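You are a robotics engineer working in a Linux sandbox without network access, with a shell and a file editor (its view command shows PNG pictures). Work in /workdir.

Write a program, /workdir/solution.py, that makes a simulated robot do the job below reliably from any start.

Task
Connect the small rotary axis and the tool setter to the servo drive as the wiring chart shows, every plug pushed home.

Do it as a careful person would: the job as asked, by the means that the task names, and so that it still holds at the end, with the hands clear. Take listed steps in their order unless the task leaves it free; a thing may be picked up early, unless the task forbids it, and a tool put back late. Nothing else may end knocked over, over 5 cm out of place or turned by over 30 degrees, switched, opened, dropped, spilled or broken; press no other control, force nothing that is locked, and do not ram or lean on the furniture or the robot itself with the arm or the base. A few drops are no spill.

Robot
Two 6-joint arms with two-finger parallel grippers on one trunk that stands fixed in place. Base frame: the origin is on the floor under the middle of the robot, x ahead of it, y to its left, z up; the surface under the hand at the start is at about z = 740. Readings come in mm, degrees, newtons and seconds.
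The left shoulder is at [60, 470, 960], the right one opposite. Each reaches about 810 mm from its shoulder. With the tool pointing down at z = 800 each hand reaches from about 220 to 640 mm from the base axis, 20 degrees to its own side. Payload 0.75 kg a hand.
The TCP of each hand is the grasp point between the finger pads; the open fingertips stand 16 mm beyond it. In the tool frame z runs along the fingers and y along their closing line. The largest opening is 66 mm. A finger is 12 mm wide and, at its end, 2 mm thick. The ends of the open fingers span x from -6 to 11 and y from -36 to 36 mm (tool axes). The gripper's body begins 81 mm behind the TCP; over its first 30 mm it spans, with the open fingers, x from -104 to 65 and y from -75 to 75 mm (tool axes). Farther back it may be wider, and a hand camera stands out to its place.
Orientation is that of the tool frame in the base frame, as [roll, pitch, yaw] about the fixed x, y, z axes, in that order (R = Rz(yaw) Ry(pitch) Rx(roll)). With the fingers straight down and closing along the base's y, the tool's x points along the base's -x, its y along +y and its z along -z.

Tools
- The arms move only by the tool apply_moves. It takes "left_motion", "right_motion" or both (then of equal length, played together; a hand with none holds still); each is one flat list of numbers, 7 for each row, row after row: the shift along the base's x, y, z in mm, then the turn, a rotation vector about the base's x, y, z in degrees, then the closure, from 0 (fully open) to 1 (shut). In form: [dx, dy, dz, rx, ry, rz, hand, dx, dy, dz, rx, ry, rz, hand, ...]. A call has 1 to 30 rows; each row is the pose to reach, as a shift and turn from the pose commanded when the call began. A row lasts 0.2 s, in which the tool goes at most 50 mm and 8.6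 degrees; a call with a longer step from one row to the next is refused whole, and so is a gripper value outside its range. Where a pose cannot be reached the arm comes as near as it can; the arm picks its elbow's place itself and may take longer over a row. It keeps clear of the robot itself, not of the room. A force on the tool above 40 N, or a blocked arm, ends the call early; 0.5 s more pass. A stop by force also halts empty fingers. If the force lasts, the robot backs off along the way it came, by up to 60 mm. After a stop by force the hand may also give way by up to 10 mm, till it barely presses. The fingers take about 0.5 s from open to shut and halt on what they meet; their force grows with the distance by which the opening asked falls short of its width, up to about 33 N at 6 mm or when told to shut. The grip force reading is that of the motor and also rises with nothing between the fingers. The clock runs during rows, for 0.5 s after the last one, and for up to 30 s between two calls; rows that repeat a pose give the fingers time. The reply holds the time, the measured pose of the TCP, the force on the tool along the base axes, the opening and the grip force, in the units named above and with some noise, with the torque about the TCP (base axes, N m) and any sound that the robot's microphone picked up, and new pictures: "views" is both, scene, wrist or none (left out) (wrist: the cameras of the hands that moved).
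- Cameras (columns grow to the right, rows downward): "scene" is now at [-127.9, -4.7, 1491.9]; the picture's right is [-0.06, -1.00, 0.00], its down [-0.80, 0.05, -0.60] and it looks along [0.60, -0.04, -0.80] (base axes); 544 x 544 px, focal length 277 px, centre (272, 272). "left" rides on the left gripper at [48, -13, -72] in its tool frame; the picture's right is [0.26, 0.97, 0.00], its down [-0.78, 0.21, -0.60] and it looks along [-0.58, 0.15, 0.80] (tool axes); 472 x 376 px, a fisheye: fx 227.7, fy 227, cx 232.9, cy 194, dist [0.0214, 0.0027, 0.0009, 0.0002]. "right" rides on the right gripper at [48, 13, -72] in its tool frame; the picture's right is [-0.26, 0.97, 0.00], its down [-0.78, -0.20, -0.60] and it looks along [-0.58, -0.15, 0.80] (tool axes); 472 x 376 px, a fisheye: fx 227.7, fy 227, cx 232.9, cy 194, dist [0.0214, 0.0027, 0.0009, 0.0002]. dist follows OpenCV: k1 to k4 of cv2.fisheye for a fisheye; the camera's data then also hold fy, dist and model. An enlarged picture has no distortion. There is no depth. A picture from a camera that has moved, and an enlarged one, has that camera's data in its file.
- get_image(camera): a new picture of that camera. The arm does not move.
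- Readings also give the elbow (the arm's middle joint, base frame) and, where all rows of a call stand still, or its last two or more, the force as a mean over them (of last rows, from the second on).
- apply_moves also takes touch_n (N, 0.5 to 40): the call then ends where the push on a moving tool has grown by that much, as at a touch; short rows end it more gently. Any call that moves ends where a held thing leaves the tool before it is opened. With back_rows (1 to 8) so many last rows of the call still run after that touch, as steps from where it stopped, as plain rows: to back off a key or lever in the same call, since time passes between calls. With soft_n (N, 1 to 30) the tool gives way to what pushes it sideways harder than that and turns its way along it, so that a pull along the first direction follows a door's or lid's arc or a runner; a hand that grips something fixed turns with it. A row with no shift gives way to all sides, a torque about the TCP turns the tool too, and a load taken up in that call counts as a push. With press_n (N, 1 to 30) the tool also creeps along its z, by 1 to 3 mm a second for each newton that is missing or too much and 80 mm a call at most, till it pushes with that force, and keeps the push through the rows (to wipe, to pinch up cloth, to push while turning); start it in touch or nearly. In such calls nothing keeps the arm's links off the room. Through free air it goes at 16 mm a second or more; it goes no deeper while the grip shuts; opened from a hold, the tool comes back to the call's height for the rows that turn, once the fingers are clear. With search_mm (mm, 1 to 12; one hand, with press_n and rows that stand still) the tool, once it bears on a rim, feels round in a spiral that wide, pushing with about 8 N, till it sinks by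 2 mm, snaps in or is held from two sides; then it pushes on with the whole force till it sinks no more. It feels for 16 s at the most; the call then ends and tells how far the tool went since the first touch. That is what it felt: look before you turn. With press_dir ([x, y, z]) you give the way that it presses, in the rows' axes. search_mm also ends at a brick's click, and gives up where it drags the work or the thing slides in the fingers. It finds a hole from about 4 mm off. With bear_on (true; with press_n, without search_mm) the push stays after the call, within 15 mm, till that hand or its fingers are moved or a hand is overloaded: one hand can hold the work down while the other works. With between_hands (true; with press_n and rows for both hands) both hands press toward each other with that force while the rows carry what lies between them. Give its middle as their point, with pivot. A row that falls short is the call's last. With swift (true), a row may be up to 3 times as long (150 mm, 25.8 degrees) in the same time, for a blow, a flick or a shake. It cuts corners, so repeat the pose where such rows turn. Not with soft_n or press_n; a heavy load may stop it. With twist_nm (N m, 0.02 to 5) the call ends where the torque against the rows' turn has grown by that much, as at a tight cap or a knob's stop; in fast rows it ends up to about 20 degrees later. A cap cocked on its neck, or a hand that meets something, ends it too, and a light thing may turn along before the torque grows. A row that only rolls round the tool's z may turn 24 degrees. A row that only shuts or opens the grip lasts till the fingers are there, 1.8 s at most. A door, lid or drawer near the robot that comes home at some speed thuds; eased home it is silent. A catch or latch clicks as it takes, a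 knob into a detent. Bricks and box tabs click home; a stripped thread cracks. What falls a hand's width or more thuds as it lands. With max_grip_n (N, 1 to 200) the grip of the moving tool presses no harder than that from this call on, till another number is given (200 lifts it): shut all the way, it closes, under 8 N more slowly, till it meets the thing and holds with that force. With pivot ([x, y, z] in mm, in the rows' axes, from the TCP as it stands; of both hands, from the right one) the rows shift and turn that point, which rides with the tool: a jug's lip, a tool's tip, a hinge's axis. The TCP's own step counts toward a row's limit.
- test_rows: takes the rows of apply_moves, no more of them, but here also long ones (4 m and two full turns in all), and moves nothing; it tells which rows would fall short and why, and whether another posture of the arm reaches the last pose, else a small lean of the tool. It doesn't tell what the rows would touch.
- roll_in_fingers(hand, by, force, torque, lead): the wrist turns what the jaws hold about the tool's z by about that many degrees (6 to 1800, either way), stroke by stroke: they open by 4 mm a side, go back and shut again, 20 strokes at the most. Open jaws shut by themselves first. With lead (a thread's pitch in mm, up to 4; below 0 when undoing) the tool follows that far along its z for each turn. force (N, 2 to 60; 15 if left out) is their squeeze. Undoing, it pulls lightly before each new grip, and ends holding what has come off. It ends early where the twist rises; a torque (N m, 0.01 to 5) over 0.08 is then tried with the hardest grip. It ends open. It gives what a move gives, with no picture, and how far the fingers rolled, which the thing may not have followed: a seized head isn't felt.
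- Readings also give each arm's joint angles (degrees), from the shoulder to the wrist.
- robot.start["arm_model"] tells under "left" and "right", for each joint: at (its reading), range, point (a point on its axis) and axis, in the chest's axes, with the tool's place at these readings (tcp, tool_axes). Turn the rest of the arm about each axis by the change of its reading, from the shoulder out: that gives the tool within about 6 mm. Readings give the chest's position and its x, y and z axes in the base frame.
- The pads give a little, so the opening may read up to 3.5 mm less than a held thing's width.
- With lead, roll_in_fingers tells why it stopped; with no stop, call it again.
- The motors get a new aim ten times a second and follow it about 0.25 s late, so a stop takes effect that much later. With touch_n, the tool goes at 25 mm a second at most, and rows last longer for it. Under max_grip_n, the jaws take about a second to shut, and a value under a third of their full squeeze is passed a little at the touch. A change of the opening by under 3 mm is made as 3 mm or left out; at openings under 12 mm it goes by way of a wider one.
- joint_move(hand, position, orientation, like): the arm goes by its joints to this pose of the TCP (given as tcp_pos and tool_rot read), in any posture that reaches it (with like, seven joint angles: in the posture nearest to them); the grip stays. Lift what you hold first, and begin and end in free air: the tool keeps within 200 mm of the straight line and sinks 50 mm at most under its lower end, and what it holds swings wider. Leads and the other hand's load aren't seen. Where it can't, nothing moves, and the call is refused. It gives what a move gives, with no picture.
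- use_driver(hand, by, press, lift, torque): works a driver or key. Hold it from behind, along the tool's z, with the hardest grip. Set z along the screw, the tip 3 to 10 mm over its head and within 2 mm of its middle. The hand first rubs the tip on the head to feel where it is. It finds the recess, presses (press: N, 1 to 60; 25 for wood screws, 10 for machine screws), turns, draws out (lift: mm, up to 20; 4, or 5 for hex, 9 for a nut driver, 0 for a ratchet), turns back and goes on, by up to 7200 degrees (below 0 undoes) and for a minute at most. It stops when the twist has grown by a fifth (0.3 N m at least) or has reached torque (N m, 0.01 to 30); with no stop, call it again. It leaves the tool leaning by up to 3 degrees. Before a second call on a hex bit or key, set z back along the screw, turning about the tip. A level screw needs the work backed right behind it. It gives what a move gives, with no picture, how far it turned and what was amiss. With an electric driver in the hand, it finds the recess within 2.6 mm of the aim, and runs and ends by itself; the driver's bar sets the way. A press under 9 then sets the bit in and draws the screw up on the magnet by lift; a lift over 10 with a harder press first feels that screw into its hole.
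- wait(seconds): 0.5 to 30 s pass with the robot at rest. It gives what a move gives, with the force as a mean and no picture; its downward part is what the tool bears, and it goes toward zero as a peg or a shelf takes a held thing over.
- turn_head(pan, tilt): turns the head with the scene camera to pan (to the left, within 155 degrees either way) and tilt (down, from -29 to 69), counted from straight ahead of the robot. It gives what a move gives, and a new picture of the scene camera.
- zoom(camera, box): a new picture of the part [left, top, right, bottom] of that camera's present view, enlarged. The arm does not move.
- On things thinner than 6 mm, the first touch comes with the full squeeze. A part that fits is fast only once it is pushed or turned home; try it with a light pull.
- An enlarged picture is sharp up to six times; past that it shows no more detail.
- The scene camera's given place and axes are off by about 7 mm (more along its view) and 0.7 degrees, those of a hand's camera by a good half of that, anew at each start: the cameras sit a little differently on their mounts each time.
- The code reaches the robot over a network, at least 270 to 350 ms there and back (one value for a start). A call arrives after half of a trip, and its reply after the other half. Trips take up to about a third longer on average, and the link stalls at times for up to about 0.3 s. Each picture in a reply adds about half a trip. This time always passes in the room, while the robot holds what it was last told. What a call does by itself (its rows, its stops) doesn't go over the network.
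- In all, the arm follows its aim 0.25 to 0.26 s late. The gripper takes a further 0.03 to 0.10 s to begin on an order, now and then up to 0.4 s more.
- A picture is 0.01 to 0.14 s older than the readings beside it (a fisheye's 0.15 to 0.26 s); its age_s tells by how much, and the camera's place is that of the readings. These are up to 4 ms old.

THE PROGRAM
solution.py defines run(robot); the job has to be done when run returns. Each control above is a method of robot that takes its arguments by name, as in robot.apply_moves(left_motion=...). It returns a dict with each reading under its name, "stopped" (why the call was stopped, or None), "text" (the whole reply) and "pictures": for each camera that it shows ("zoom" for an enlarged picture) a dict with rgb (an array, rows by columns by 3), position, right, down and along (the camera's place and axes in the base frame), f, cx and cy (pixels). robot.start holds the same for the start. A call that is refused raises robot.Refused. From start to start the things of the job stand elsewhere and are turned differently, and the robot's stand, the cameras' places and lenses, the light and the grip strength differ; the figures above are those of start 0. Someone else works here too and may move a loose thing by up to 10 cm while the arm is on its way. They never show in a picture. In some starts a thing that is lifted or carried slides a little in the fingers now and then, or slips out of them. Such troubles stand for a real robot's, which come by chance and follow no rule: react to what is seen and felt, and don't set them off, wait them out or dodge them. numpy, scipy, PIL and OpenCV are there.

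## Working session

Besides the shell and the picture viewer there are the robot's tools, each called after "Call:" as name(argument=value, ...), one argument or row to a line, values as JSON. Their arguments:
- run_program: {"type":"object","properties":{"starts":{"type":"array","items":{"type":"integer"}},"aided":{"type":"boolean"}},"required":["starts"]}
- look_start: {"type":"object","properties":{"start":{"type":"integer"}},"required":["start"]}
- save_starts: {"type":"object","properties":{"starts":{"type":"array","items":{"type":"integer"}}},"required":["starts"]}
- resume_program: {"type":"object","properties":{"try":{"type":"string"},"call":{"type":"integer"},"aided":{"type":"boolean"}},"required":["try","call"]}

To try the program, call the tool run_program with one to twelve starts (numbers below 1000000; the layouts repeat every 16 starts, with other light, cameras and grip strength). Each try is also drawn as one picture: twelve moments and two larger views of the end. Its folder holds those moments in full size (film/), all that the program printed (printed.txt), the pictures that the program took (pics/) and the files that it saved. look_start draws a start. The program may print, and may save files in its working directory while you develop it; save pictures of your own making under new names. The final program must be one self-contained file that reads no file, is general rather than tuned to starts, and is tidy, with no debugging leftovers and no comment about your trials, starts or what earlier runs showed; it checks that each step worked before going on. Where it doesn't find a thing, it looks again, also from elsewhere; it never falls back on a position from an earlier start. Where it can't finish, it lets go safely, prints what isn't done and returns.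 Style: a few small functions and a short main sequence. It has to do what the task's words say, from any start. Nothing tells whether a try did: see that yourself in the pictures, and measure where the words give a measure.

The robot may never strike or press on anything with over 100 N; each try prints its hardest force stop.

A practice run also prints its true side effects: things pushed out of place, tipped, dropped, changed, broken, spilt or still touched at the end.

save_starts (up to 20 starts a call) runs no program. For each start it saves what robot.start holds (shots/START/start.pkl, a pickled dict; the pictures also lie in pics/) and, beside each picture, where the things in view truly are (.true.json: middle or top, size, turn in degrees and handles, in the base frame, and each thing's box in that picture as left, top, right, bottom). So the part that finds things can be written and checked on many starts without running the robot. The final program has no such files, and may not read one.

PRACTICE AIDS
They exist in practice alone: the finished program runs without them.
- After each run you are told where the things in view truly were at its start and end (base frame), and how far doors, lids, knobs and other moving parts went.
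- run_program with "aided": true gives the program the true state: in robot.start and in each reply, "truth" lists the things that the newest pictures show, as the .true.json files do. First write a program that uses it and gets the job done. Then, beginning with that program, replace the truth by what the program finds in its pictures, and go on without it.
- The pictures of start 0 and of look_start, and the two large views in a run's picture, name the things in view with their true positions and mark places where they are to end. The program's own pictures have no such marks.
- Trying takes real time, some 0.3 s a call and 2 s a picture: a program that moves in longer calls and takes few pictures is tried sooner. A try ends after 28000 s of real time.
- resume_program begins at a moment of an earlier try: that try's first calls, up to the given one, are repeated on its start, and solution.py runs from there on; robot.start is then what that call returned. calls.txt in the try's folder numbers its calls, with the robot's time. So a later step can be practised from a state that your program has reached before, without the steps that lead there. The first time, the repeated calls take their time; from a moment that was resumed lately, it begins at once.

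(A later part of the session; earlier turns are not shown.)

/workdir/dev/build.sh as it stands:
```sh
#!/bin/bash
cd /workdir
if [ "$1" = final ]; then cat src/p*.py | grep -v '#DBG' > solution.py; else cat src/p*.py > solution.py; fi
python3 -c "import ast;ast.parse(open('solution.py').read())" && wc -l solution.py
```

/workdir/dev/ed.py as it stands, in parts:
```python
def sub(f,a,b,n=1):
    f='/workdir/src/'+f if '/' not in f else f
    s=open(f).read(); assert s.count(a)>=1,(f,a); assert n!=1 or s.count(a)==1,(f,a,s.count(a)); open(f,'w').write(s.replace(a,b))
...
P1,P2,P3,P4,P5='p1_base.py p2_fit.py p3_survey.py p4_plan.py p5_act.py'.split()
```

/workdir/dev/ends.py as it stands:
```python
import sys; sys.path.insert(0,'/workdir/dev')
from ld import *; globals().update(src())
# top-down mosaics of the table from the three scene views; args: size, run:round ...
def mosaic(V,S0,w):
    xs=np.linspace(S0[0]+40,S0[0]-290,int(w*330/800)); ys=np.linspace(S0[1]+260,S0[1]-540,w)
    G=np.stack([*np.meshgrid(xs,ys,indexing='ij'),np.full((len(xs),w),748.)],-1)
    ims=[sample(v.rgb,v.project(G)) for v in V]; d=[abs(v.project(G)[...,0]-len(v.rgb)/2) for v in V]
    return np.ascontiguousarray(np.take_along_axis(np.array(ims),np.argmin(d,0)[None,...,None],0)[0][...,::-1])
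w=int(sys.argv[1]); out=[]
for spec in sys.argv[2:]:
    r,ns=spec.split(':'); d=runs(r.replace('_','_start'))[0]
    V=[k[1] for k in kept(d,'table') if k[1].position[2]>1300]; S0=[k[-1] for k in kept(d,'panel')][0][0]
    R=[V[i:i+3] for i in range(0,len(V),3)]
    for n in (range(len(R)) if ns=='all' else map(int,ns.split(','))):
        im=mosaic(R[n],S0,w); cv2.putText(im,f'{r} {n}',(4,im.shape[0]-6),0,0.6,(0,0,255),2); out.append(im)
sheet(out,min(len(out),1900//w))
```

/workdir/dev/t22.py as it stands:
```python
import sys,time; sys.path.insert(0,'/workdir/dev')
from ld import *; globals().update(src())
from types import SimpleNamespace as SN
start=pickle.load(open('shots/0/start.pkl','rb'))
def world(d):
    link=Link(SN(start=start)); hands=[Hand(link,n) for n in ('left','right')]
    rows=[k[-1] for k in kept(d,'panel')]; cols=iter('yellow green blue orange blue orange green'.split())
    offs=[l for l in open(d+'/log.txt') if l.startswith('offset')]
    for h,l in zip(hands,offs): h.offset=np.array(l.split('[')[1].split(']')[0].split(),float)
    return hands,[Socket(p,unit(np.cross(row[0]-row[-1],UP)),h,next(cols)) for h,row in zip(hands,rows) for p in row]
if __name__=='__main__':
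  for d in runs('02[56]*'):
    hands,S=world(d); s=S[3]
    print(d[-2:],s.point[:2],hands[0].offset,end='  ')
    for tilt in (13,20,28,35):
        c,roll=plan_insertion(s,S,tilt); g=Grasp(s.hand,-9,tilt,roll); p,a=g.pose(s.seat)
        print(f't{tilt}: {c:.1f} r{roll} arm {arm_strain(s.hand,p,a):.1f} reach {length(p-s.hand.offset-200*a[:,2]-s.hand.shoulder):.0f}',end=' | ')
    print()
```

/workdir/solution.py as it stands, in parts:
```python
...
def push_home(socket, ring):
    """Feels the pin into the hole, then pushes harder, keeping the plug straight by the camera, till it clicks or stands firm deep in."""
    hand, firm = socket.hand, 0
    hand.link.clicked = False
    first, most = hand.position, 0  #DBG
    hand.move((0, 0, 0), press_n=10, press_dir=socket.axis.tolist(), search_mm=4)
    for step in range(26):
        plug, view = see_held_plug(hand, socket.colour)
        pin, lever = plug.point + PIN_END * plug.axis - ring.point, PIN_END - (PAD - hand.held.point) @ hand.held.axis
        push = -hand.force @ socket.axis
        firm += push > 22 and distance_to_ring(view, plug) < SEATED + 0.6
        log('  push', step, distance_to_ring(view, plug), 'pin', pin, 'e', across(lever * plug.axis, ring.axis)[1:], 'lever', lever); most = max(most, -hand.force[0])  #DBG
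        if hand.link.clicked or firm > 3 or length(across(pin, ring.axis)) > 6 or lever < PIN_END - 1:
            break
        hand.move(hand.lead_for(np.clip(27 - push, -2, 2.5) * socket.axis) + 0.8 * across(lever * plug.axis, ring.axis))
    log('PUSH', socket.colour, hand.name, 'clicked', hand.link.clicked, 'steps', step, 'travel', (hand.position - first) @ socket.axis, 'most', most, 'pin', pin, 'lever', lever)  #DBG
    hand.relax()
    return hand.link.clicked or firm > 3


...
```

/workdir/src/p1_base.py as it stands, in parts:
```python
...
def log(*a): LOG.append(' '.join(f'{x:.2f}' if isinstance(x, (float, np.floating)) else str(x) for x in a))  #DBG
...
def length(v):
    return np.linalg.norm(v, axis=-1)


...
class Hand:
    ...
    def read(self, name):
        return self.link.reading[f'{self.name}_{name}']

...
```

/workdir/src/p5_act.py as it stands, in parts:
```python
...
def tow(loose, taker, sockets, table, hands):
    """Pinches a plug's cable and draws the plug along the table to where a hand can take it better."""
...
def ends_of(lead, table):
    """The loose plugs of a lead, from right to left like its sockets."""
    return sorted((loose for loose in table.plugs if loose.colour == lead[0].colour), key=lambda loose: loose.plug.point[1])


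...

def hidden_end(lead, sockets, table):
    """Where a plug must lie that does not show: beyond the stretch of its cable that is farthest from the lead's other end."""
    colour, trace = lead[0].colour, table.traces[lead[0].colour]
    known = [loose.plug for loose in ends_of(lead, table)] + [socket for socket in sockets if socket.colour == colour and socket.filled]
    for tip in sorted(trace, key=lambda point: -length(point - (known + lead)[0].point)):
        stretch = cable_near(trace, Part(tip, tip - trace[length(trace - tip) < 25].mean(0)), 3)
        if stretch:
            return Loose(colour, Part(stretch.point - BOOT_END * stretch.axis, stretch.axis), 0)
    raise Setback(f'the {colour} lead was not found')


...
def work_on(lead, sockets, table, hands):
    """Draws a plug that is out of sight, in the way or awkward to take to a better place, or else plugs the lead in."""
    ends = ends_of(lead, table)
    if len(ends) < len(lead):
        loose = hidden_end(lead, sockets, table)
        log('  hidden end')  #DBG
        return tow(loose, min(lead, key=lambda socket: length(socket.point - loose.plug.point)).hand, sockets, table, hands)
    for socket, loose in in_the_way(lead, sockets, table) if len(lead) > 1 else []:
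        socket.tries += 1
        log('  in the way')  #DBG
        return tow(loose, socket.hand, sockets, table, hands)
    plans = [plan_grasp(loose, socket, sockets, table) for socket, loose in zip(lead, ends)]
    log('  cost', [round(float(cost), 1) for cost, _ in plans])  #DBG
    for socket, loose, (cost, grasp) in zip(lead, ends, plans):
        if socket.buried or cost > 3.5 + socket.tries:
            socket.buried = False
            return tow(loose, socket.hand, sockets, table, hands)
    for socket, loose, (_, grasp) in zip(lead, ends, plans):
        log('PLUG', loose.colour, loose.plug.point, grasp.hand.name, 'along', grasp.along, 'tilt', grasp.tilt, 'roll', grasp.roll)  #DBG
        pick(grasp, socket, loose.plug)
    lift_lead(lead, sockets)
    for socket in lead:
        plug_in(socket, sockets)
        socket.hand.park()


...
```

```bash
cd /workdir; cat dev/resume.py; awk '{ if ($0 ~ /52[0-9]\.[0-9]/ || $0 ~ /53[0-9]\.[0-9]/) print substr($0,1,160) }' runs/030_start58/calls.txt | head -20; head -3 runs/030_start58/calls.txt | cut -c1-200
```

```text
# builds a solution.py that carries on a run without a survey;  arg: 030_58
import sys; sys.path.insert(0,'/workdir/dev')
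from t22 import *
d=runs(sys.argv[1].replace('_','_start'))[0]; hands,S=world(d)
sh={l.split()[1]:np.array(l.split('[')[1].split(']')[0].split(),float).tolist() for l in open(d+'/log.txt') if l.startswith('  fingertips')}
am={k:{'point':[list(map(float,p)) for p in v['point']]} for k,v in start['arm_model'].items() if k in ('left','right')}
s=''.join(open(f).read() for f in sorted(glob.glob('/workdir/src/p*.py')))+f'''
def find_sockets(head, hands):
    for h,o in zip(hands,{[h.offset.tolist() for h in hands]}): h.offset=np.array(o); h.camera_shift=np.array({sh}[h.name])
    head.turn(0)
    return [Socket(np.array(p),np.array(a),hands[k>3],c) for k,(p,a,c) in enumerate({[(s.point.tolist(),s.axis.tolist(),s.colour) for s in S]})]
_run2=run
def run(robot):
    robot.start.setdefault('arm_model',{am}); robot.start.setdefault('chest position',{list(start['chest position'])})
    _run2(robot)
'''
open('/workdir/solution.py','w').write(s)
323 521.7 s apply_moves
324 523.1 s apply_moves
325 523.4 s zoom
326 527.1 s apply_moves
327 527.4 s zoom
328 527.9 s zoom
329 528.4 s zoom
330 531.9 s apply_moves
331 532.2 s zoom
332 534.4 s apply_moves
333 534.7 s zoom
334 536.9 s apply_moves
335 537.2 s zoom
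1 2.1 s apply_moves
2 5.2 s apply_moves
3 6.6 s turn_head
```

Call:
resume_program(
  try="030_start58",
  call=326,
  aided=true,
)

```text
start 58: the program ran to its end; ended at 1083 s after 304 calls; force stops 0; side effects: none; picture: runs/034_start58/film.png
truly, at the start (base frame, mm): orange lead middle [322.0, 172.0, 743.0]; orange plug middle [389.0, 405.0, 748.0], turned -16.0 degrees; orange plug middle [257.0, -61.0, 748.0], turned -15.0 degrees; green lead middle [326.0, 77.0, 744.0]; green plug middle [323.0, 318.0, 748.0], turned 8.0 degrees; green plug middle [321.0, -165.0, 748.0], turned 0.0 degrees; blue lead middle [418.0, 35.0, 743.0]; blue plug middle [456.0, 275.0, 748.0], turned -9.0 degrees; blue plug middle [381.0, -204.0, 748.0], turned -9.0 degrees; yellow lead middle [463.0, 261.0, 747.0]; yellow plug middle [480.0, 96.0, 748.0], turned 7.0 degrees
truly, at the end (base frame, mm): orange lead middle [381.0, 1.0, 758.0]; orange plug middle [487.0, 79.0, 788.0], turned -90.0 degrees; orange plug middle [487.0, -110.0, 788.0], turned -112.0 degrees; green lead middle [210.0, -143.0, 27.0]; green plug middle [208.0, -89.0, 54.0], turned -46.0 degrees; green plug middle [129.0, -95.0, 54.0], turned -22.0 degrees; blue lead middle [393.0, 42.0, 756.0]; blue plug middle [487.0, 133.0, 788.0], turned -89.0 degrees; blue plug middle [487.0, -56.0, 789.0], turned -84.0 degrees; yellow lead middle [433.0, 320.0, 753.0]; yellow plug middle [487.0, 241.0, 788.0], turned 94.0 degrees; rest pad middle [377.0, -577.0, 761.0], turned -90.0 degrees; heel post middle [377.0, -619.0, 771.0], turned -90.0 degrees; locating pin middle [423.0, -577.0, 769.0], turned -90.0 degrees; stepped top jaw middle [343.0, 595.0, 760.0], turned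 3.0 degrees; pin holder middle [400.0, -640.0, 748.0], turned -90.0 degrees
the right hand did not get a grip
the green cable is not where it was
the green cable is not where it was
the green cable is not where it was
the green cable is not where it was
the green cable is not where it was
the green cable is not where it was
the green cable is not where it was
the green lead was not found
the green lead was not found
the green lead was not found
Not done: socket 2 from the left (green), socket 7 from the left (green)
```

```bash
cd /workdir; grep -n -E "TOW|SETBACK|hidden|loose|cable|rank|PLUG" runs/034_start58/log.txt | head -50 | cut -c1-200
```

```text
32:  loose green [279.  -24.6 748.3] -12 0.92
33:  rank green [1 2 1 0 0]
42:  loose green [279.  -24.6 748.3] -12 0.92
43:  hidden end
46:TOW green [174.2   2.7 742. ] right at [279.8 -25.8 742. ] -100.35 tilt 0 roll -12 by [100 -96   0] -25.00
49:  cable #15 [270.7 -16.4 742. ] -136.13
51:  cable #16 [265.1 -14.9 742. ] -104.36
57:SETBACK the right hand did not get a grip
62:  loose green [273.1 -21.2 748.3] -12 1.03
63:  rank green [1 2 1 0 0]
72:  loose green [273.1 -21.2 748.3] -12 1.03
73:  hidden end
76:TOW green [173.5  -1.3 742. ] right at [248.8 -16.3 742. ] 151.34 tilt 30 roll 12 by [ 100 -128    0] -25.00
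79:  cable #26 [251.4  -6.8 742. ] 164.65
81:  cable #27 [250.1  -6.7 742. ] 88.26
82:SETBACK the green cable is not where it was
87:  loose green [273.8 -21.2 748.3] -12 1.02
88:  rank green [1 2 1 0 0]
97:  loose green [273.8 -21.2 748.3] -12 1.02
98:  hidden end
101:TOW green [173.5  -1.3 742. ] right at [276.4 -24.1 742. ] -88.62 tilt 0 roll -12 by [100 -96   0] -25.00
104:  cable #37 [270.  -13.4 742. ] -149.33
105:SETBACK the green cable is not where it was
110:  loose green [273.8 -21.2 748.3] -12 1.03
111:  rank green [1 2 1 0 0]
120:  loose green [273.8 -21.2 748.3] -12 1.03
121:  hidden end
124:TOW green [173.5  -1.3 742. ] right at [276.4 -24.1 742. ] 91.38 tilt 0 roll 12 by [100 -96   0] -25.00
127:  cable #47 [265.7 -13.  742. ] 43.87
128:SETBACK the green cable is not where it was
133:  loose green [273.8 -21.2 748.3] -12 1.02
134:  rank green [1 2 1 0 0]
143:  loose green [273.8 -21.2 748.3] -12 1.02
144:  hidden end
147:TOW green [173.5  -1.3 742. ] left at [276.4 -24.1 742. ] -88.62 tilt 15 roll -12 by [0 0 0] -25.00
150:  cable #57 [273.3 -19.  742. ] -149.14
151:SETBACK the green cable is not where it was
156:  loose green [273.8 -21.2 748.3] -12 1.03
157:  rank green [1 2 1 0 0]
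166:  loose green [273.8 -21.2 748.3] -12 1.03
167:  hidden end
170:TOW green [173.5  -1.3 742. ] right at [276.4 -24.  742. ] 91.38 tilt 15 roll 12 by [100 -96   0] -25.00
173:  cable #67 [267.6  -9.2 742. ] 30.67
174:SETBACK the green cable is not where it was
179:  loose green [273.8 -21.2 748.3] -12 1.02
180:  rank green [1 2 1 0 0]
189:  loose green [273.8 -21.2 748.3] -12 1.02
190:  hidden end
193:TOW green [173.5  -1.3 742. ] left at [276.4 -24.1 742. ] 91.38 tilt 0 roll 6 by [25 32  0] -50.00
196:  cable #77 [266.  -19.4 742. ] 65.61
```

View /workdir/runs/034_start58/film.png

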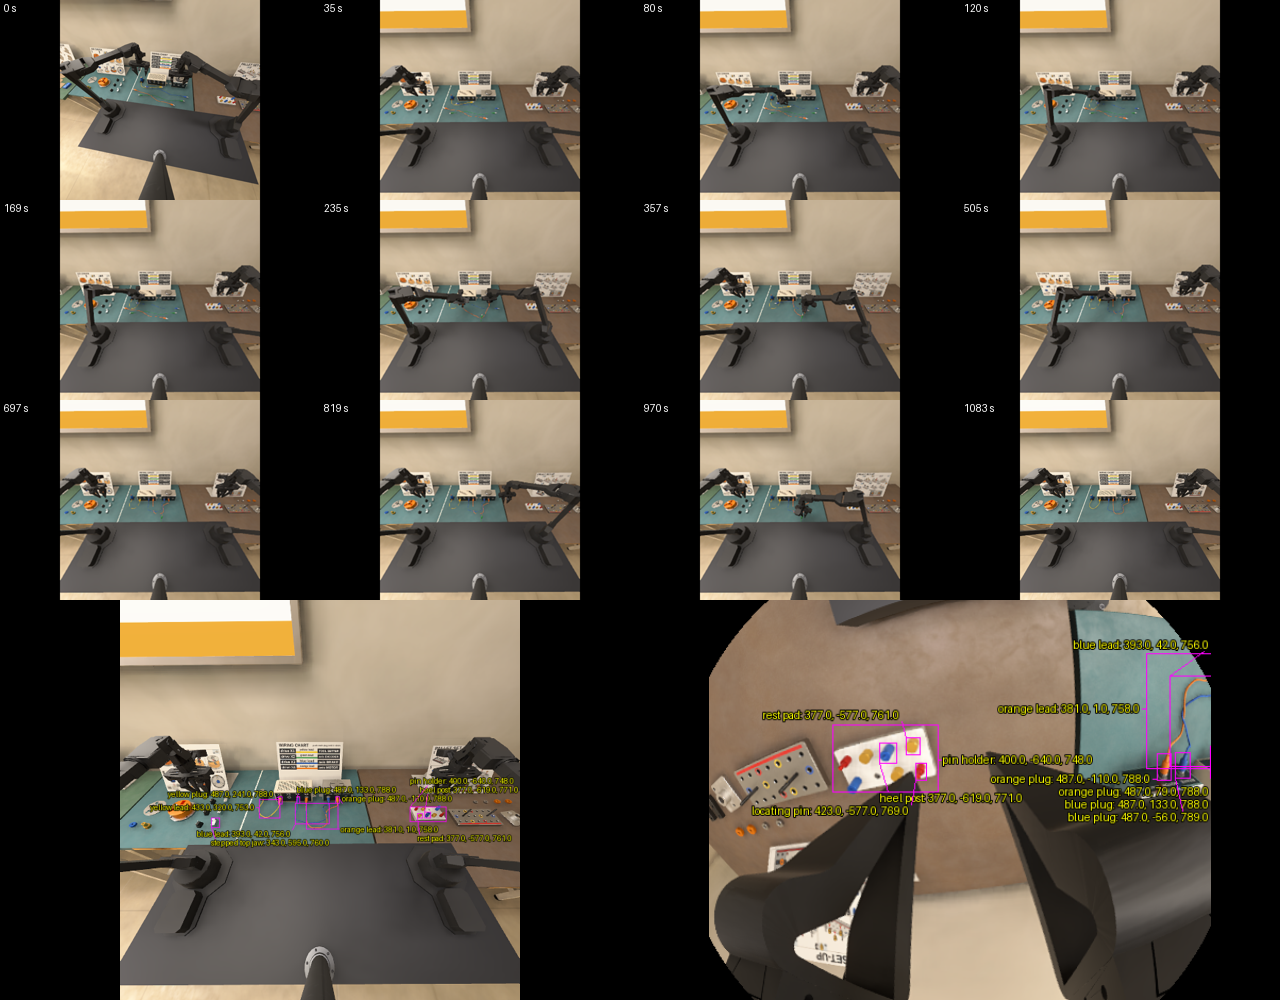

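```bash
cd /workdir; cat dev/ed.py; python3 - <<'E'
import sys; sys.path.insert(0,'dev')
from ed import *
sub(P5,'''def hidden_end(lead, sockets, table):
    """Where a plug must lie that does not show: beyond the stretch of its cable that is farthest from the lead's other end."""
    colour, trace = lead[0].colour, table.traces[lead[0].colour]
    known = [loose.plug for loose in ends_of(lead, table)] + [socket for socket in sockets if socket.colour == colour and socket.filled]
    for tip in sorted(trace, key=lambda point: -length(point - (known + lead)[0].point)):
''','''def hidden_end(colour, sockets, table):
    """Where a plug must lie that does not show: beyond the stretch of its cable that is farthest from the lead's fixed end."""
    trace, fixed = table.traces[colour], max((socket for socket in sockets if socket.colour == colour), key=lambda socket: socket.filled)
    for tip in sorted(trace, key=lambda point: -length(point - fixed.point)):
''')
sub(P5,'''    if len(ends) < len(lead):
        loose = hidden_end(lead, sockets, table)
        log('  hidden end')  #DBG
        return tow(loose, min(lead, key=lambda socket: length(socket.point - loose.plug.point)).hand, sockets, table, hands)
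''','''    if not ends:
        log('  hidden end')  #DBG
        return tow(hidden_end(lead[0].colour, sockets, table), lead[0].hand, sockets, table, hands)
    if len(ends) < len(lead):
        lead = [min(lead, key=lambda socket: length(socket.point - ends[0].plug.point))]
''')
E
python3 dev/resume.py 030_58
```

```text
def sub(f,a,b,n=1):
    f='/workdir/src/'+f if '/' not in f else f
    s=open(f).read(); assert s.count(a)>=1,(f,a); assert n!=1 or s.count(a)==1,(f,a,s.count(a)); open(f,'w').write(s.replace(a,b))
def cut(f,a,b,new):
    f='/workdir/src/'+f if '/' not in f else f
    s=open(f).read(); i=s.index(a); j=s.index(b,i) if b else len(s); open(f,'w').write(s[:i]+new+s[j:])
P1,P2,P3,P4,P5='p1_base.py p2_fit.py p3_survey.py p4_plan.py p5_act.py'.split()
```

Call:
resume_program(
  try="030_start58",
  call=326,
  aided=true,
)

```text
start 58: the program ran to its end; ended at 1237 s after 406 calls; force stops 0; side effects: none; picture: runs/035_start58/film.png
truly, at the start (base frame, mm): orange lead middle [322.0, 172.0, 743.0]; orange plug middle [389.0, 405.0, 748.0], turned -16.0 degrees; orange plug middle [257.0, -61.0, 748.0], turned -15.0 degrees; green lead middle [326.0, 77.0, 744.0]; green plug middle [323.0, 318.0, 748.0], turned 8.0 degrees; green plug middle [321.0, -165.0, 748.0], turned 0.0 degrees; blue lead middle [418.0, 35.0, 743.0]; blue plug middle [456.0, 275.0, 748.0], turned -9.0 degrees; blue plug middle [381.0, -204.0, 748.0], turned -9.0 degrees; yellow lead middle [463.0, 261.0, 747.0]; yellow plug middle [480.0, 96.0, 748.0], turned 7.0 degrees
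truly, at the end (base frame, mm): orange lead middle [381.0, 1.0, 758.0]; orange plug middle [487.0, 79.0, 788.0], turned -90.0 degrees; orange plug middle [487.0, -110.0, 788.0], turned -112.0 degrees; green lead middle [278.0, -151.0, 721.0]; green plug middle [486.0, -164.0, 787.0], turned -87.0 degrees; blue lead middle [393.0, 42.0, 756.0]; blue plug middle [487.0, 133.0, 788.0], turned -89.0 degrees; blue plug middle [487.0, -56.0, 789.0], turned -84.0 degrees; yellow lead middle [433.0, 320.0, 753.0]; yellow plug middle [487.0, 241.0, 788.0], turned 94.0 degrees; rest pad middle [377.0, -577.0, 761.0], turned -90.0 degrees; heel post middle [377.0, -619.0, 771.0], turned -90.0 degrees; locating pin middle [423.0, -577.0, 769.0], turned -90.0 degrees; stepped top jaw middle [343.0, 595.0, 760.0], turned 3.0 degrees; pin holder middle [400.0, -640.0, 748.0], turned -90.0 degrees; stepped top jaw middle [428.0, 595.0, 760.0], turned -4.0 degrees
the right hand did not get a grip
the right hand did not get a grip
the right hand did not get a grip
the right hand did not get a grip
the right hand did not get a grip
the right hand did not get a grip
the right hand did not get a grip
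the right hand did not get a grip
the right hand did not get a grip
the right hand did not get a grip
the right hand did not get a grip
Not done: socket 2 from the left (green)
```

```bash
cd /workdir; grep -n -E "TOW|SETBACK|hidden|loose|cable|PLUG|INSPECT" runs/035_start58/log.txt | head -30 | cut -c1-200; sed -n '/hidden end/,/SETBACK/p' runs/035_start58/log.txt | head -16 | cut -c1-220; python3 dev/ends.py 600 035_58:all
```

```text
6:INSPECT yellow left True 12.00
12:INSPECT blue left True 11.50
18:INSPECT orange left True 11.00
24:INSPECT blue right True 11.25
30:INSPECT orange right True 10.75
32:  loose green [279.  -24.8 748.3] -12 0.92
42:  loose green [279.  -24.8 748.3] -12 0.92
44:PLUG green [279.  -24.8 748.3] right along -9 tilt 19 roll 0
96:INSPECT green right True 13.00
108:  hidden end
111:TOW green [ 176.1 -131.6  742. ] right at [ 287.9 -149.9  742. ] -6.77 tilt 0 roll 0 by [25 96  0] -50.00
114:  cable #37 [ 289.4 -139.7  742. ] -8.16
116:  cable #38 [ 289.1 -141.2  742. ] -12.98
122:SETBACK the right hand did not get a grip
136:  hidden end
139:TOW green [ 176.1 -131.6  742. ] right at [ 315.8 -152.   742. ] 0.00 tilt 0 roll 0 by [50 96  0] -50.00
142:  cable #48 [ 317.4 -141.7  742. ] -8.81
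144:  cable #49 [ 317.2 -143.   742. ] -7.38
150:SETBACK the right hand did not get a grip
164:  hidden end
167:TOW green [ 175.8 -135.1  742. ] right at [ 316.3 -152.   742. ] 0.00 tilt 15 roll 0 by [50 96  0] -50.00
170:  cable #59 [ 317.3 -143.5  742. ] -6.78
172:  cable #60 [ 316.8 -147.3  742. ] -7.65
178:SETBACK the right hand did not get a grip
192:  hidden end
195:TOW green [ 175.8 -135.1  742. ] right at [ 288.4 -150.4  742. ] -8.45 tilt 0 roll -12 by [75 96  0] 50.00
198:  cable #70 [ 289.4 -144.1  742. ] -8.74
200:  cable #71 [ 289.  -145.8  742. ] -12.91
206:SETBACK the right hand did not get a grip
220:  hidden end
  hidden end
  pinch cost 3.98
  tow cost 13.17 inside 0
TOW green [ 176.1 -131.6  742. ] right at [ 287.9 -149.9  742. ] -6.77 tilt 0 roll 0 by [25 96  0] -50.00
    r t: 699.2 by [ -30.   311.7 -192.9] [-1.1 -1.  -7.1] p [ 250.5 -159.7  871.3] F [-1.8 -3.   0.6] gap 20.40 0.10
    r t: 700.6 by [ 18.7   9.4 -65. ] [1.2 0.8 0.3] p [ 265.1 -149.6  807.2] F [-2.1 -2.2  0.7] gap 20.40 0.00
  cable #37 [ 289.4 -139.7  742. ] -8.16
    r t: 702.0 by [ 15.6   9.4 -20.9] [ 0.   0.3 -1.6] p [ 279.4 -140.5  785.8] F [-2.2 -2.9  0.3] gap 20.40 0.20
  cable #38 [ 289.1 -141.2  742. ] -12.98
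    r t: 703.5 by [12.9 -1.5 -9.5] [-0.  -0.3 -0.1] p [ 291.6 -141.2  774.8] F [-2.2 -2.5  1.4] gap 20.40 0.10
    r t: 704.5 by [ 0.7 -0.8 -6.5] [-0.2  0.  -0.1] p [ 293.5 -141.7  768.4] F [-1.2 -3.2  1.1] gap 20.40 0.00
    r t: 706.8 by [ -1.2  -0.3 -24.1] [ 0.1  0.2 -0.1] p [ 294.  -141.3  759.4] F [-2.3 -1.2  2.8] gap 20.20 0.00 stopped in row 7 (right hand): the force on the tool changed by as much as was asked; the 
    r t: 708.0 by [-0. -0. -0.] [0. 0. 0.] p [ 293.9 -141.1  759.5] F [-2.6 -2.3  0.6] gap 11.10 0.00
    r t: 709.2 by [-0. -0. -0.] [0. 0. 0.] p [ 294.2 -141.   759.7] F [-1.  -0.5  0.6] gap 0.20 32.70
SETBACK the right hand did not get a grip
  hidden endTraceback (most recent call last):
  File "/workdir/dev/ends.py", line 12, in <module>
    V=[k[1] for k in kept(d,'table') if k[1].position[2]>1300]; S0=[k[-1] for k in kept(d,'panel')][0][0]
                                                                   ~~~~~~~~~~~~~~~~~~~~~~~~~~~~~~~~^^^
IndexError: list index out of range
```

View /workdir/dev/a.png

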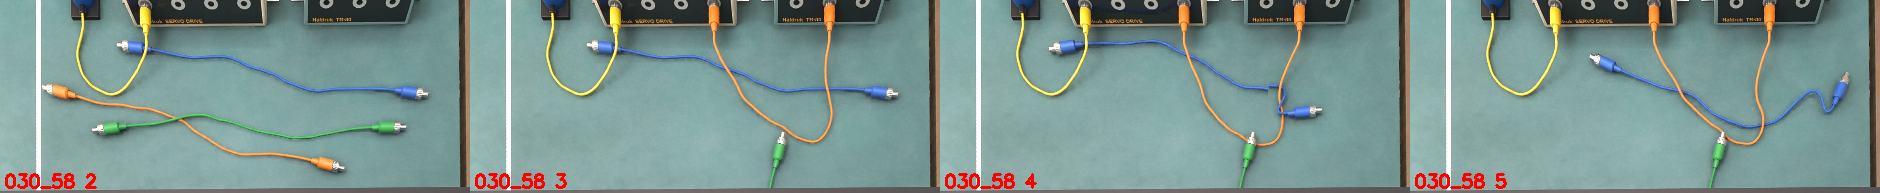

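```bash
cd /workdir; ls runs/035_start58/pics | sed -n 30,42p; python3 - <<'E'
import glob,cv2,numpy as np
f=sorted(glob.glob('/workdir/runs/035_start58/pics/*zoom*.png'))
print(len(f))
ims=[cv2.resize(cv2.imread(f[k-1]),(480,480)) for k in (28,37,38,49)]
cv2.imwrite('/workdir/dev/a.png',np.hstack(ims))
E
```

```text
409_zoom.png
413_zoom.json
413_zoom.png
415_zoom.json
415_zoom.png
419_zoom.json
419_zoom.png
423_zoom.json
423_zoom.png
425_zoom.json
425_zoom.png
427_zoom.json
427_zoom.png
151
```

View /workdir/dev/a.png

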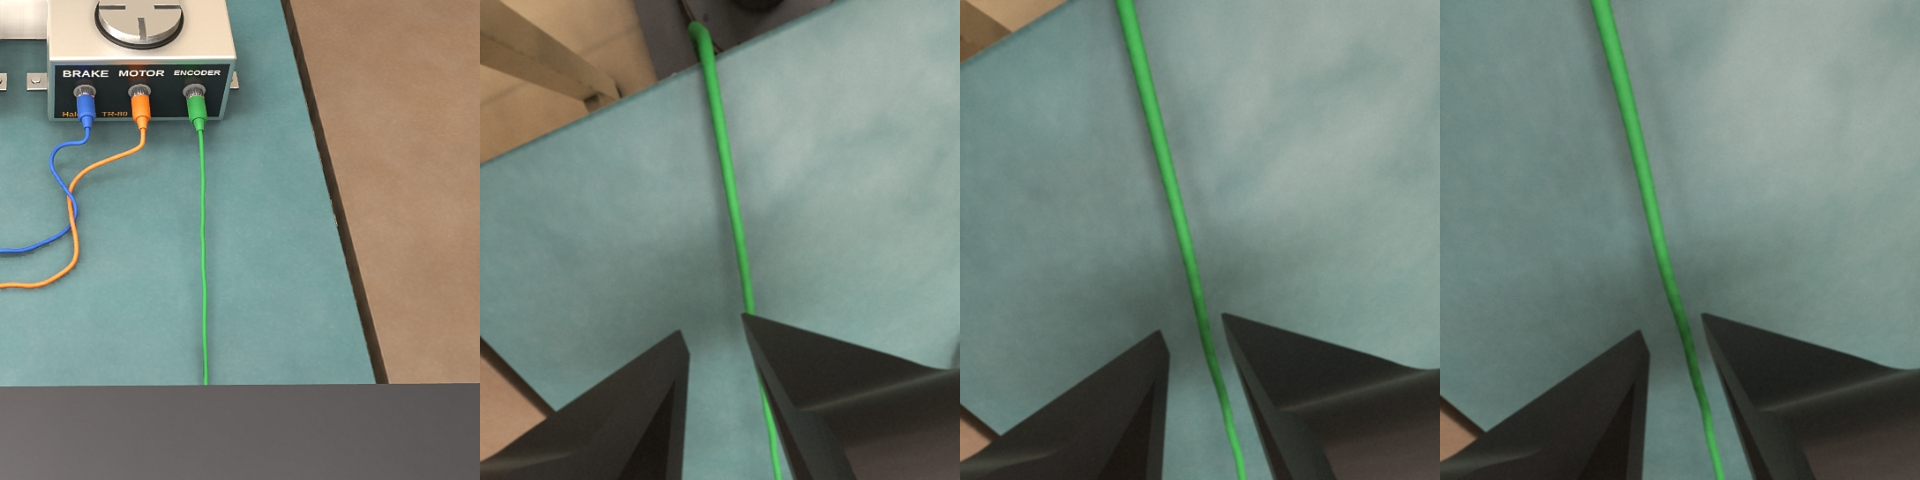

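```bash
cd /workdir; python3 - <<'E'
import glob,re
for d in sorted(glob.glob('runs/03[1345]*')):
    try: L=open(d+'/log.txt').read().split('\n')
    except: continue
    for i,l in enumerate(L):
        if l.startswith('TOW'):
            seg=L[i+1:i+16]
            k=[j for j,s in enumerate(seg) if s.startswith('  cable')]
            if len(k)<2: continue
            s=seg[k[1]+3:k[1]+7]
            out=[]
            for x in s:
                m=re.search(r'p \[(.*?)\] F \[(.*?)\] gap (\S+)',x)
                if m: out.append('z%s Fz%s g%s%s'%(m[1].split()[2],m[2].split()[2],m[3],'*' if 'stopped' in x else ''))
                else: out.append(x[:30])
            print(d[5:],re.search(r'(left|right)',l)[1][0],re.search(r'tilt.*roll \S+',l)[0],'|'.join(out))
E
```

```text
031_start52 r tilt 30 roll -24 z765.4 Fz4.1 g19.60*|z766.7 Fz0.2 g10.50|z764.8 Fz1.9 g2.10|z779.8 Fz-2.7 g2.10
031_start52 l tilt 0 roll 30 z760.1 Fz6.4 g19.60*|z760.6 Fz0.8 g10.50|z755.8 Fz4.1 g2.80|z770. Fz-3.4 g2.80
031_start53 r tilt 30 roll -6 z757.4 Fz4. g20.00*|z757. Fz1.1 g10.80|z756.6 Fz0.3 g3.90|z778.4 Fz-2.7 g3.90
031_start53 l tilt 0 roll 30 z759.7 Fz3.3 g19.30*|z760.5 Fz0.6 g11.50|z757.5 Fz3.2 g2.30|z770.8 Fz-3.2 g2.30
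031_start54 l tilt 15 roll 24 z755.1 Fz3.2 g20.00*|z754.2 Fz0.6 g10.90|z752.7 Fz1.2 g2.40|z766.2 Fz-1.6 g2.40
031_start54 r tilt 15 roll 12 z757.9 Fz0.8 g20.60*|z758. Fz0.8 g11.50|z758.2 Fz1.1 g2.90|z775.3 Fz-1.9 g2.90
031_start54 r tilt 15 roll 12 z758.3 Fz6. g20.40*|z758.2 Fz0.5 g11.30|z758.2 Fz4.8 g2.00|z777.5 Fz0.8 g0.00*
031_start54 r tilt 30 roll 12 z760.3 Fz5.5 g19.90*|z759.4 Fz2.7 g10.90|z759.7 Fz0.2 g2.70|z779.1 Fz-2.3 g2.70
031_start55 l tilt 15 roll 18 z758.6 Fz4.6 g19.70*|z758. Fz0.7 g11.60|z757.5 Fz0.9 g2.00|z771.7 Fz-2.5 g2.00
031_start55 r tilt 0 roll 30 z755.7 Fz6.4 g20.10|z753.2 Fz11.3 g10.90|z753.3 Fz13.9 g7.10|z756. Fz-2.4 g7.10
031_start57 l tilt 0 roll 18 z762.4 Fz4.8 g20.90*|z762.5 Fz0.4 g10.60|z762.5 Fz1.3 g0.00|SETBACK the left hand did not 
031_start57 l tilt 0 roll -6 z762.2 Fz2.7 g19.40*|z762.2 Fz0.2 g11.50|z762.2 Fz1.3 g2.70|z785.5 Fz-1.4 g2.70
031_start57 r tilt 0 roll 12 z760.5 Fz4.2 g20.90*|z760.3 Fz0.1 g11.00|z760. Fz0. g2.30|z775. Fz-1.8 g2.30
031_start58 l tilt 0 roll 24 z755.7 Fz9.2 g19.90|z754.2 Fz10.5 g10.90|z753.2 Fz13.9 g6.10|z754.6 Fz-2.5 g6.10
031_start58 l tilt 0 roll 12 z753.5 Fz6. g20.60*|z753.6 Fz0.7 g10.50|z753.7 Fz1. g2.70|z772.1 Fz-1.7 g2.70
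031_start60 l tilt 0 roll 24 z762.5 Fz4.1 g19.60*|z760.6 Fz7.8 g10.40|z760.3 Fz1.3 g1.80|z774.7 Fz-2.4 g1.80
031_start62 l tilt 30 roll 0 z753.3 Fz1.9 g20.30*|z753.3 Fz1.2 g11.30|z753.2 Fz1.2 g2.30|z774.7 Fz-1.9 g2.30
031_start62 l tilt 30 roll 12 z754.3 Fz4.6 g20.30*|z754.2 Fz-0.1 g11.30|z753.8 Fz1. g2.30|z768.3 Fz-2.7 g2.30
031_start63 l tilt 15 roll 30 z766.7 Fz1.7 g19.50*|z767.1 Fz0.4 g10.80|z764.5 Fz1. g0.00|SETBACK the left hand did not 
031_start63 l tilt 15 roll 18 z762. Fz4.8 g20.10*|z761.9 Fz0.9 g11.20|z761.9 Fz3.5 g0.00|SETBACK the left hand did not 
031_start63 l tilt 0 roll 30 z763.2 Fz0.3 g20.10*|z762.8 Fz1.2 g10.80|z760.8 Fz1.8 g0.00|SETBACK the left hand did not 
031_start63 l tilt 0 roll -30 z759.9 Fz6.6 g18.90*|z759.8 Fz0.4 g11.20|z758.1 Fz2.3 g1.90|z768.9 Fz-1.2 g1.90
031_start63 r tilt 0 roll -24 z761.8 Fz3.6 g19.50*|z761.8 Fz0.7 g11.50|z761.1 Fz2.2 g5.00|z775.1 Fz-0.9 g1.60
033_start64 r tilt 0 roll -24 z762.3 Fz7.6 g20.50*|z762.1 Fz0.7 g11.30|z760.3 Fz2.4 g2.30|z777.5 Fz-2.7 g2.30
033_start64 r tilt 0 roll 0 z759.4 Fz1.6 g20.30*|z759.5 Fz0.6 g11.30|z759.5 Fz0.5 g4.30|z784.1 Fz-2.1 g4.30
033_start64 r tilt 15 roll -12 z763.2 Fz7.4 g20.30*|z763.2 Fz0.6 g11.30|z763.6 Fz5.2 g0.00|SETBACK the right hand did not
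033_start64 l tilt 0 roll 18 z751.2 Fz4.4 g19.60|z749.9 Fz6.8 g11.20|z749.1 Fz9.6 g2.90|z756.2 Fz-1.7 g2.70
033_start64 r tilt 30 roll 0 z763.4 Fz5.1 g19.60*|z763.3 Fz1.4 g11.00|z763.6 Fz0.3 g2.30|z786.5 Fz-1.5 g2.30
033_start66 r tilt 0 roll -24 z756.1 Fz7.7 g20.30*|z756.2 Fz1.3 g11.30|z752.9 Fz2.8 g2.70|z775.1 Fz-2.4 g2.70
033_start66 l tilt 0 roll 30 z758.5 Fz0.3 g20.30*|z757.6 Fz2. g11.30|z753.6 Fz1.4 g2.30|z770.4 Fz-2. g2.30
033_start68 r tilt 30 roll -24 z763.8 Fz3.3 g19.50*|z765.1 Fz1.3 g10.70|z760.8 Fz2.5 g2.60|z777.2 Fz-2.1 g2.60
033_start68 l tilt 0 roll -24 z760.1 Fz2.6 g20.20*|z760.2 Fz0. g11.00|z758.1 Fz2.1 g2.60|z774.5 Fz-2.7 g2.60
033_start69 l tilt 0 roll 24 z760.3 Fz2.3 g19.20*|z758.7 Fz-0.6 g11.30|z758.7 Fz1.4 g2.20|z772.3 Fz-2. g2.20
033_start69 r tilt 0 roll -24 z757.3 Fz7.2 g20.00*|z756.9 Fz1.4 g10.80|z753.6 Fz4.3 g1.90|z773.5 Fz-2.4 g1.90
033_start70 l tilt 15 roll 24 z755.8 Fz5.7 g19.60*|z756.4 Fz0.8 g10.60|z755.9 Fz3.3 g5.40|z768.9 Fz-2.5 g5.20
033_start70 l tilt 0 roll 0 z749.1 Fz6.4 g20.20|z749.2 Fz6.8 g11.20|z749.1 Fz7.7 g2.90|z766.1 Fz-1.2 g2.90
033_start70 r tilt 0 roll -18 z756.6 Fz6.6 g20.20*|z757.8 Fz1.1 g11.20|z757.2 Fz0.9 g6.50|z777.2 Fz-2.1 g6.50
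033_start71 l tilt 15 roll 18 z759. Fz2. g20.20*|z758. Fz1.4 g11.20|z758.1 Fz1. g2.60|z772.8 Fz-2.6 g2.60
033_start71 r tilt 30 roll 0 z753.5 Fz5.5 g20.20*|z753.6 Fz2.3 g11.20|z753.4 Fz2.2 g4.90|z773.8 Fz-1.9 g4.90
033_start71 r tilt 0 roll 0 z751.4 Fz2.6 g20.20*|z751.4 Fz0.1 g11.20|z751.3 Fz-0.3 g1.90|z770.9 Fz-2. g1.90
033_start73 l tilt 0 roll 12 z761.3 Fz2.5 g20.20*|z761.3 Fz1. g11.20|z761.2 Fz0.5 g2.80|z779.4 Fz-3. g2.60
033_start73 r tilt 0 roll 12 z758.3 Fz4.8 g20.40*|z758.3 Fz0.7 g11.40|z757.9 Fz0.4 g1.80|z775.1 Fz-2. g1.80
033_start73 l tilt 0 roll 0 z763. Fz5.7 g20.00*|z763.9 Fz2.2 g11.40|z764.1 Fz0.4 g7.20|z788.9 Fz-1.5 g7.20
033_start74 l tilt 0 roll 24 z756.3 Fz3.6 g20.10*|z756.2 Fz-0.1 g10.90|z755.8 Fz0.9 g5.90|z767.5 Fz-2.2 g5.90
033_start74 l tilt 0 roll -12 z754.3 Fz6.6 g20.80*|z754.4 Fz0.9 g10.60|z754.7 Fz0.1 g3.00|z774.8 Fz-1.4 g3.00
033_start75 l tilt 15 roll 24 z759.8 Fz6.9 g19.50*|z759.9 Fz0.5 g10.60|z758.5 Fz2. g2.60|z772.7 Fz-1.6 g2.60
033_start75 l tilt 30 roll 0 z756.7 Fz2. g19.50*|z756.9 Fz0.3 g11.50|z756.7 Fz-0.1 g2.20|z776.9 Fz-2.5 g2.20
033_start75 l tilt 30 roll -30 z752.8 Fz8.9 g19.80|z745.2 Fz0.7 g10.90|z739.6 Fz1.9 g0.00|SETBACK the left hand did not 
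033_start75 l tilt 30 roll -6 z859.5 Fz-2.5 g29.10|z1090.7 Fz-1.5 g29.10|  sockets [ -4.4 -19.  -17.8 -|  loose blue [ 494.9 -169.5  7
033_start75 l tilt 30 roll -18 z758. Fz0.6 g19.80*|z759.5 Fz1.8 g10.90|z756.4 Fz1.3 g0.00|SETBACK the left hand did not 
033_start75 r tilt 0 roll 12 z759.7 Fz1.6 g19.50*|z759.7 Fz0.6 g10.60|z759.7 Fz0.2 g1.60|z777.6 Fz-1.3 g1.90
033_start77 r tilt 0 roll 12 z753.5 Fz2.1 g20.20*|z753.5 Fz0.2 g11.10|z753.4 Fz2.2 g2.10|z771.5 Fz-2.9 g2.10
033_start77 l tilt 0 roll 0 z753.7 Fz1.8 g20.40*|z753.9 Fz-0.1 g11.30|z753.9 Fz0.3 g2.10|z779.1 Fz-1.4 g2.10
033_start79 l tilt 15 roll 30 z763.5 Fz5. g19.00*|z765. Fz1. g11.20|z762. Fz2.2 g2.70|z773.3 Fz-3.6 g2.70
033_start79 r tilt 15 roll 24 z762.3 Fz4.4 g19.70*|z760.5 Fz0.7 g10.50|z758.7 Fz1.3 g2.00|z776.1 Fz-1. g2.00
033_start79 l tilt 30 roll 18 z763.6 Fz3.3 g20.10*|z762. Fz2.9 g10.50|z761.3 Fz0.7 g2.40|z774.3 Fz-2.7 g2.40
033_start79 l tilt 30 roll 0 z759.5 Fz4.7 g20.10*|z759.6 Fz1.1 g11.60|z759.5 Fz-0.5 g2.40|z780. Fz-2.5 g2.40
034_start58 r tilt 0 roll -12 z780.9 Fz1.9 g20.40|z778. Fz0.3 g11.30|z774. Fz1.3 g0.00|SETBACK the right hand did not
034_start58 r tilt 30 roll 12 z867.7 Fz-1.8 g29.00|z1077.6 Fz-2.1 g29.00|  sockets [ 85.3 -18.5  87.4  |  loose green [273.8 -21.2 748
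034_start58 l tilt 0 roll 6 z860.4 Fz-1.9 g29.40|z1079.9 Fz-2.4 g29.40|  sockets [ 85.8 -18.5  87.7  |  loose green [273.8 -21.2 748
034_start58 r tilt 15 roll 12 z766.7 Fz-0.2 g19.90*|z767.1 Fz0.3 g15.50|z767.2 Fz1.1 g15.50|z786.8 Fz-2.4 g15.50
035_start58 r tilt 0 roll 0 z759.4 Fz2.8 g20.20*|z759.5 Fz0.6 g11.10|z759.7 Fz0.6 g0.20|SETBACK the right hand did not
035_start58 r tilt 0 roll 0 z759.3 Fz4.1 g19.70*|z759.4 Fz0.9 g10.70|z759.6 Fz-0.1 g0.00|SETBACK the right hand did not
035_start58 r tilt 15 roll 0 z760. Fz7.2 g19.70*|z760.3 Fz0. g10.70|z760.1 Fz0.4 g0.00|SETBACK the right hand did not
035_start58 r tilt 0 roll -12 z761.7 Fz3.5 g19.70*|z761.7 Fz1.2 g10.70|z761.6 Fz1.4 g0.20|SETBACK the right hand did not
035_start58 r tilt 15 roll 0 z760. Fz5.8 g19.90*|z760. Fz0.4 g10.90|z760.2 Fz-0.2 g0.00|SETBACK the right hand did not
035_start58 r tilt 0 roll 12 z761.5 Fz3. g19.90*|z762. Fz0.7 g10.90|z760.9 Fz2. g0.20|SETBACK the right hand did not
035_start58 r tilt 0 roll -12 z761.6 Fz6.5 g19.70*|z761.6 Fz0.1 g10.70|z761.4 Fz0.1 g0.00|SETBACK the right hand did not
035_start58 r tilt 30 roll 0 z761. Fz8.9 g19.30*|z761. Fz3. g11.80|z760.9 Fz-0.2 g0.00|SETBACK the right hand did not
035_start58 r tilt 15 roll -12 z762.6 Fz6.9 g19.50*|z762.6 Fz0.7 g10.50|z762. Fz1.7 g0.00|SETBACK the right hand did not
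035_start58 r tilt 15 roll 12 z761.7 Fz7.2 g20.20*|z761.6 Fz0.3 g11.30|z762.2 Fz1.7 g0.40|SETBACK the right hand did not
035_start58 r tilt 0 roll 12 z761.5 Fz4.3 g20.60*|z761.7 Fz0.9 g10.50|z760.8 Fz2.6 g0.00|SETBACK the right hand did not
```

```bash
cd /workdir; python3 - <<'E'
import sys; sys.path.insert(0,'dev')
from ed import *
sub(P5,"    first, most = hand.position, 0  #DBG\n","    first, most, step = hand.position, 0, -1  #DBG\n")
sub(P5,"    for step in range(26):\n","    for _ in range(26):\n        step += 1  #DBG\n")
E
dev/build.sh final; awk 'length>135 {print FILENAME": "FNR": "length": "$0}' solution.py; python3 -m pyflakes solution.py 2>&1 | head
```

```text
1214 solution.py
solution.py: 23: 141: HUES = {'yellow': (36, 75, 0.44), 'green': (95, 150, 0.36), 'blue': (203, 245, 0.33), 'orange': (5, 36, 0.55)}   # from, to, least saturation
solution.py: 359: 139:         change = least_squares(lambda c: np.append(weights * misses(c), prior * c), change, loss='cauchy', f_scale=reach / 4, max_nfev=8).x
solution.py: 399: 136:     score, ring = max((best_match(view, np.where(hidden, 0.5, grey > level), ring_stencil, guesses, within) for level in (45, 70, 105)),
solution.py: 402: 138:         ring, = nearer_and_farther(view, ring, [(guess.point - view.position) @ guess.axis / ((ring.point - view.position) @ guess.axis)])
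solution.py: 574: 136:     return [Socket(point, unit(np.cross(row[0] - row[-1], UP)), hand, next(colours)) for hand, row in zip(hands, rows) for point in row]
solution.py: 641: 136:     """What looks like a plug of this colour on the table, with cables across it or not. Where one lay earlier, less of it need show."""
solution.py: 662: 138:     """The best seen of the plugs that are missing, the points that each lead covers, and the loops of finished leads with a fixed end."""
solution.py: 666: 136:         gaps = [length(middle_of(loose.plug) - middle_of(other.plug)) - (28 if other.colour == loose.colour else 12) for other in plugs]
solution.py: 766: 146:     return min((strain(Grasp(socket.hand, -9, tilt, roll), socket.seat, sockets, socket) + 0.045 * abs(roll), roll) for roll in range(-50, 51, 5))
solution.py: 777: 149:             options.append((strain(grasp, loose.plug, sockets) + clutter(grasp, loose.plug, loose.colour, table) + plainness + insertion / 3, grasp))
solution.py: 805: 137:     fixed = np.vstack([sockets[0].point, *(table.traces[colour] for colour in {s.colour for s in sockets if s.filled} - {loose.colour})])
solution.py: 814: 143:         cost += min(strain(take, place, sockets) + 0.08 * abs(take.roll) for take in takes) + clutter(takes[0], place, loose.colour, table) / 4
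solution.py: 952: 138:     rises = {socket.hand: np.interp(socket.point[0] - socket.hand.position[0], (60, 160), (-35, 10)) * AHEAD + 95 * UP for socket in lead}
solution.py: 987: 138:     """Feels the pin into the hole, then pushes harder, keeping the plug straight by the camera, till it clicks or stands firm deep in."""
solution.py: 1086: 137:     trace, fixed = table.traces[colour], max((socket for socket in sockets if socket.colour == colour), key=lambda socket: socket.filled)
solution.py: 1100: 140:     narrowing = [plan_insertion(socket, after, TILT)[0] - plan_insertion(socket, sockets, TILT)[0] for socket in after if not socket.filled]
solution.py: 1105: 137:     """Of the leads whose ends are found: one with a single loose end, else one that is fenced in, else one on top that hinders least."""
solution.py: 1214: 136:     print('Not done: ' + (', '.join(left_over) or 'nothing is plugged in') if left_over or not sockets else 'All seven plugs are home.')
python3.13: No module named pyflakes
```

```bash
cd /workdir; python3 -m black --version 2>&1 | tail -1; which ruff yapf autopep8; awk 'length>120' solution.py | wc -l; awk 'length>125 && length<=135 {print FNR": "length": "$0}' solution.py
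```

```text
python3.13: No module named black
51
183: 127:         """How far the command must lie beyond a level push: the arm gives far more round its first joint than along itself."""
247: 131:     in_hue = (hue > low + 8 * clipped * (colour == 'yellow')) & (hue < high + 12 * clipped)   # clipping turns orange toward yellow
301: 130:     return [(arc(view, ring, 0, radius), value) for radius, value in ((RING_RADIUS + 3, -1), (RING_RADIUS, 1), (HOLE_RADIUS, -3))]
348: 135:         return [(view.project(curve), image, signed) for model, image, signed in layers for curve in model(view, nudged(part, change))]
396: 126:     """The ring of a socket in a close picture, or None. With in_plane it is sought only nearby, in the plane of the guess."""
495: 134:     rings = [fit_edges(view, Part(view.at_scale(*ring), AHEAD), [(ring_outline, grey, True)], (4, 2, 2)) for ring in find_rings(view)]
588: 128:     points = [view.at_height(np.argwhere(table_mask(view, colour, sockets))[:, ::-1], TABLE_Z + CABLE_RADIUS) for view in views]
646: 133:     places += [(middle_of(old.plug), yaw_of(old.plug.axis) + np.arange(-12, 13, 6), True) for old in earlier if old.colour == colour]
663: 134:     found = [loose for view in views for colour in HUES for loose in find_plugs(view, colour, sockets, earlier) if loose.score > 0.55]
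711: 128:               for x in np.linspace(np.interp(z, (-55, 16), (-28, -2)), np.interp(z, (-55, 16), (28, 8)), 3) for side in (-1, 1)]
727: 126:             nearest = np.minimum(nearest, length(points - socket.point - np.multiply.outer(along, socket.axis)) - BODY_RADIUS)
738: 135:     return np.interp(length(arm), (500, 560, 580, 900), (0, 1, 5, 200)) + max(abs(last_joint) - 160, abs(yaw_of(-axes[:, 0])) - 145, 0)
759: 135:     """How far to the right a point must go to be out of a loop, or 0: a plug that is lifted from in there winds its cable round it."""
761: 128:     return max((y - loop[..., 1].min() + 25 for loop in table.loops if cv2.pointPolygonTest(loop, (x, y), True) > 3), default=0)
790: 126:         remoteness, flatness = distance / 30 + fenced(stretch.point + 10 * LEFT, table), np.interp(distance, (48, 68), (0, 1))
808: 127:         place, goal = (Part(cable.point + way + turn @ (part.point - cable.point), turn @ part.axis) for part in (plug, cable))
811: 133:         cost += sum(max(55 - length(middle_of(place) - middle_of(other.plug)), 0) / 8 for other in table.plugs if other is not loose)
970: 128:     """Steers the pin to just before the hole, always moving forward so that the joints' play stays taken up. Gives the ring."""
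1085: 127:     """Where a plug must lie that does not show: beyond the stretch of its cable that is farthest from the lead's fixed end."""
1098: 127:     covering = sum(max(1 - (right[0] - x) / 250, 0) * max(1 - max(right[1] - y, y - left[1], 0) / 80, 0) for x, y, _ in points)which: no ruff in (/usr/local/sbin:/usr/local/bin:/usr/sbin:/usr/bin:/sbin:/bin)
which: no yapf in (/usr/local/sbin:/usr/local/bin:/usr/sbin:/usr/bin:/sbin:/bin)
which: no autopep8 in (/usr/local/sbin:/usr/local/bin:/usr/sbin:/usr/bin:/sbin:/bin)
```

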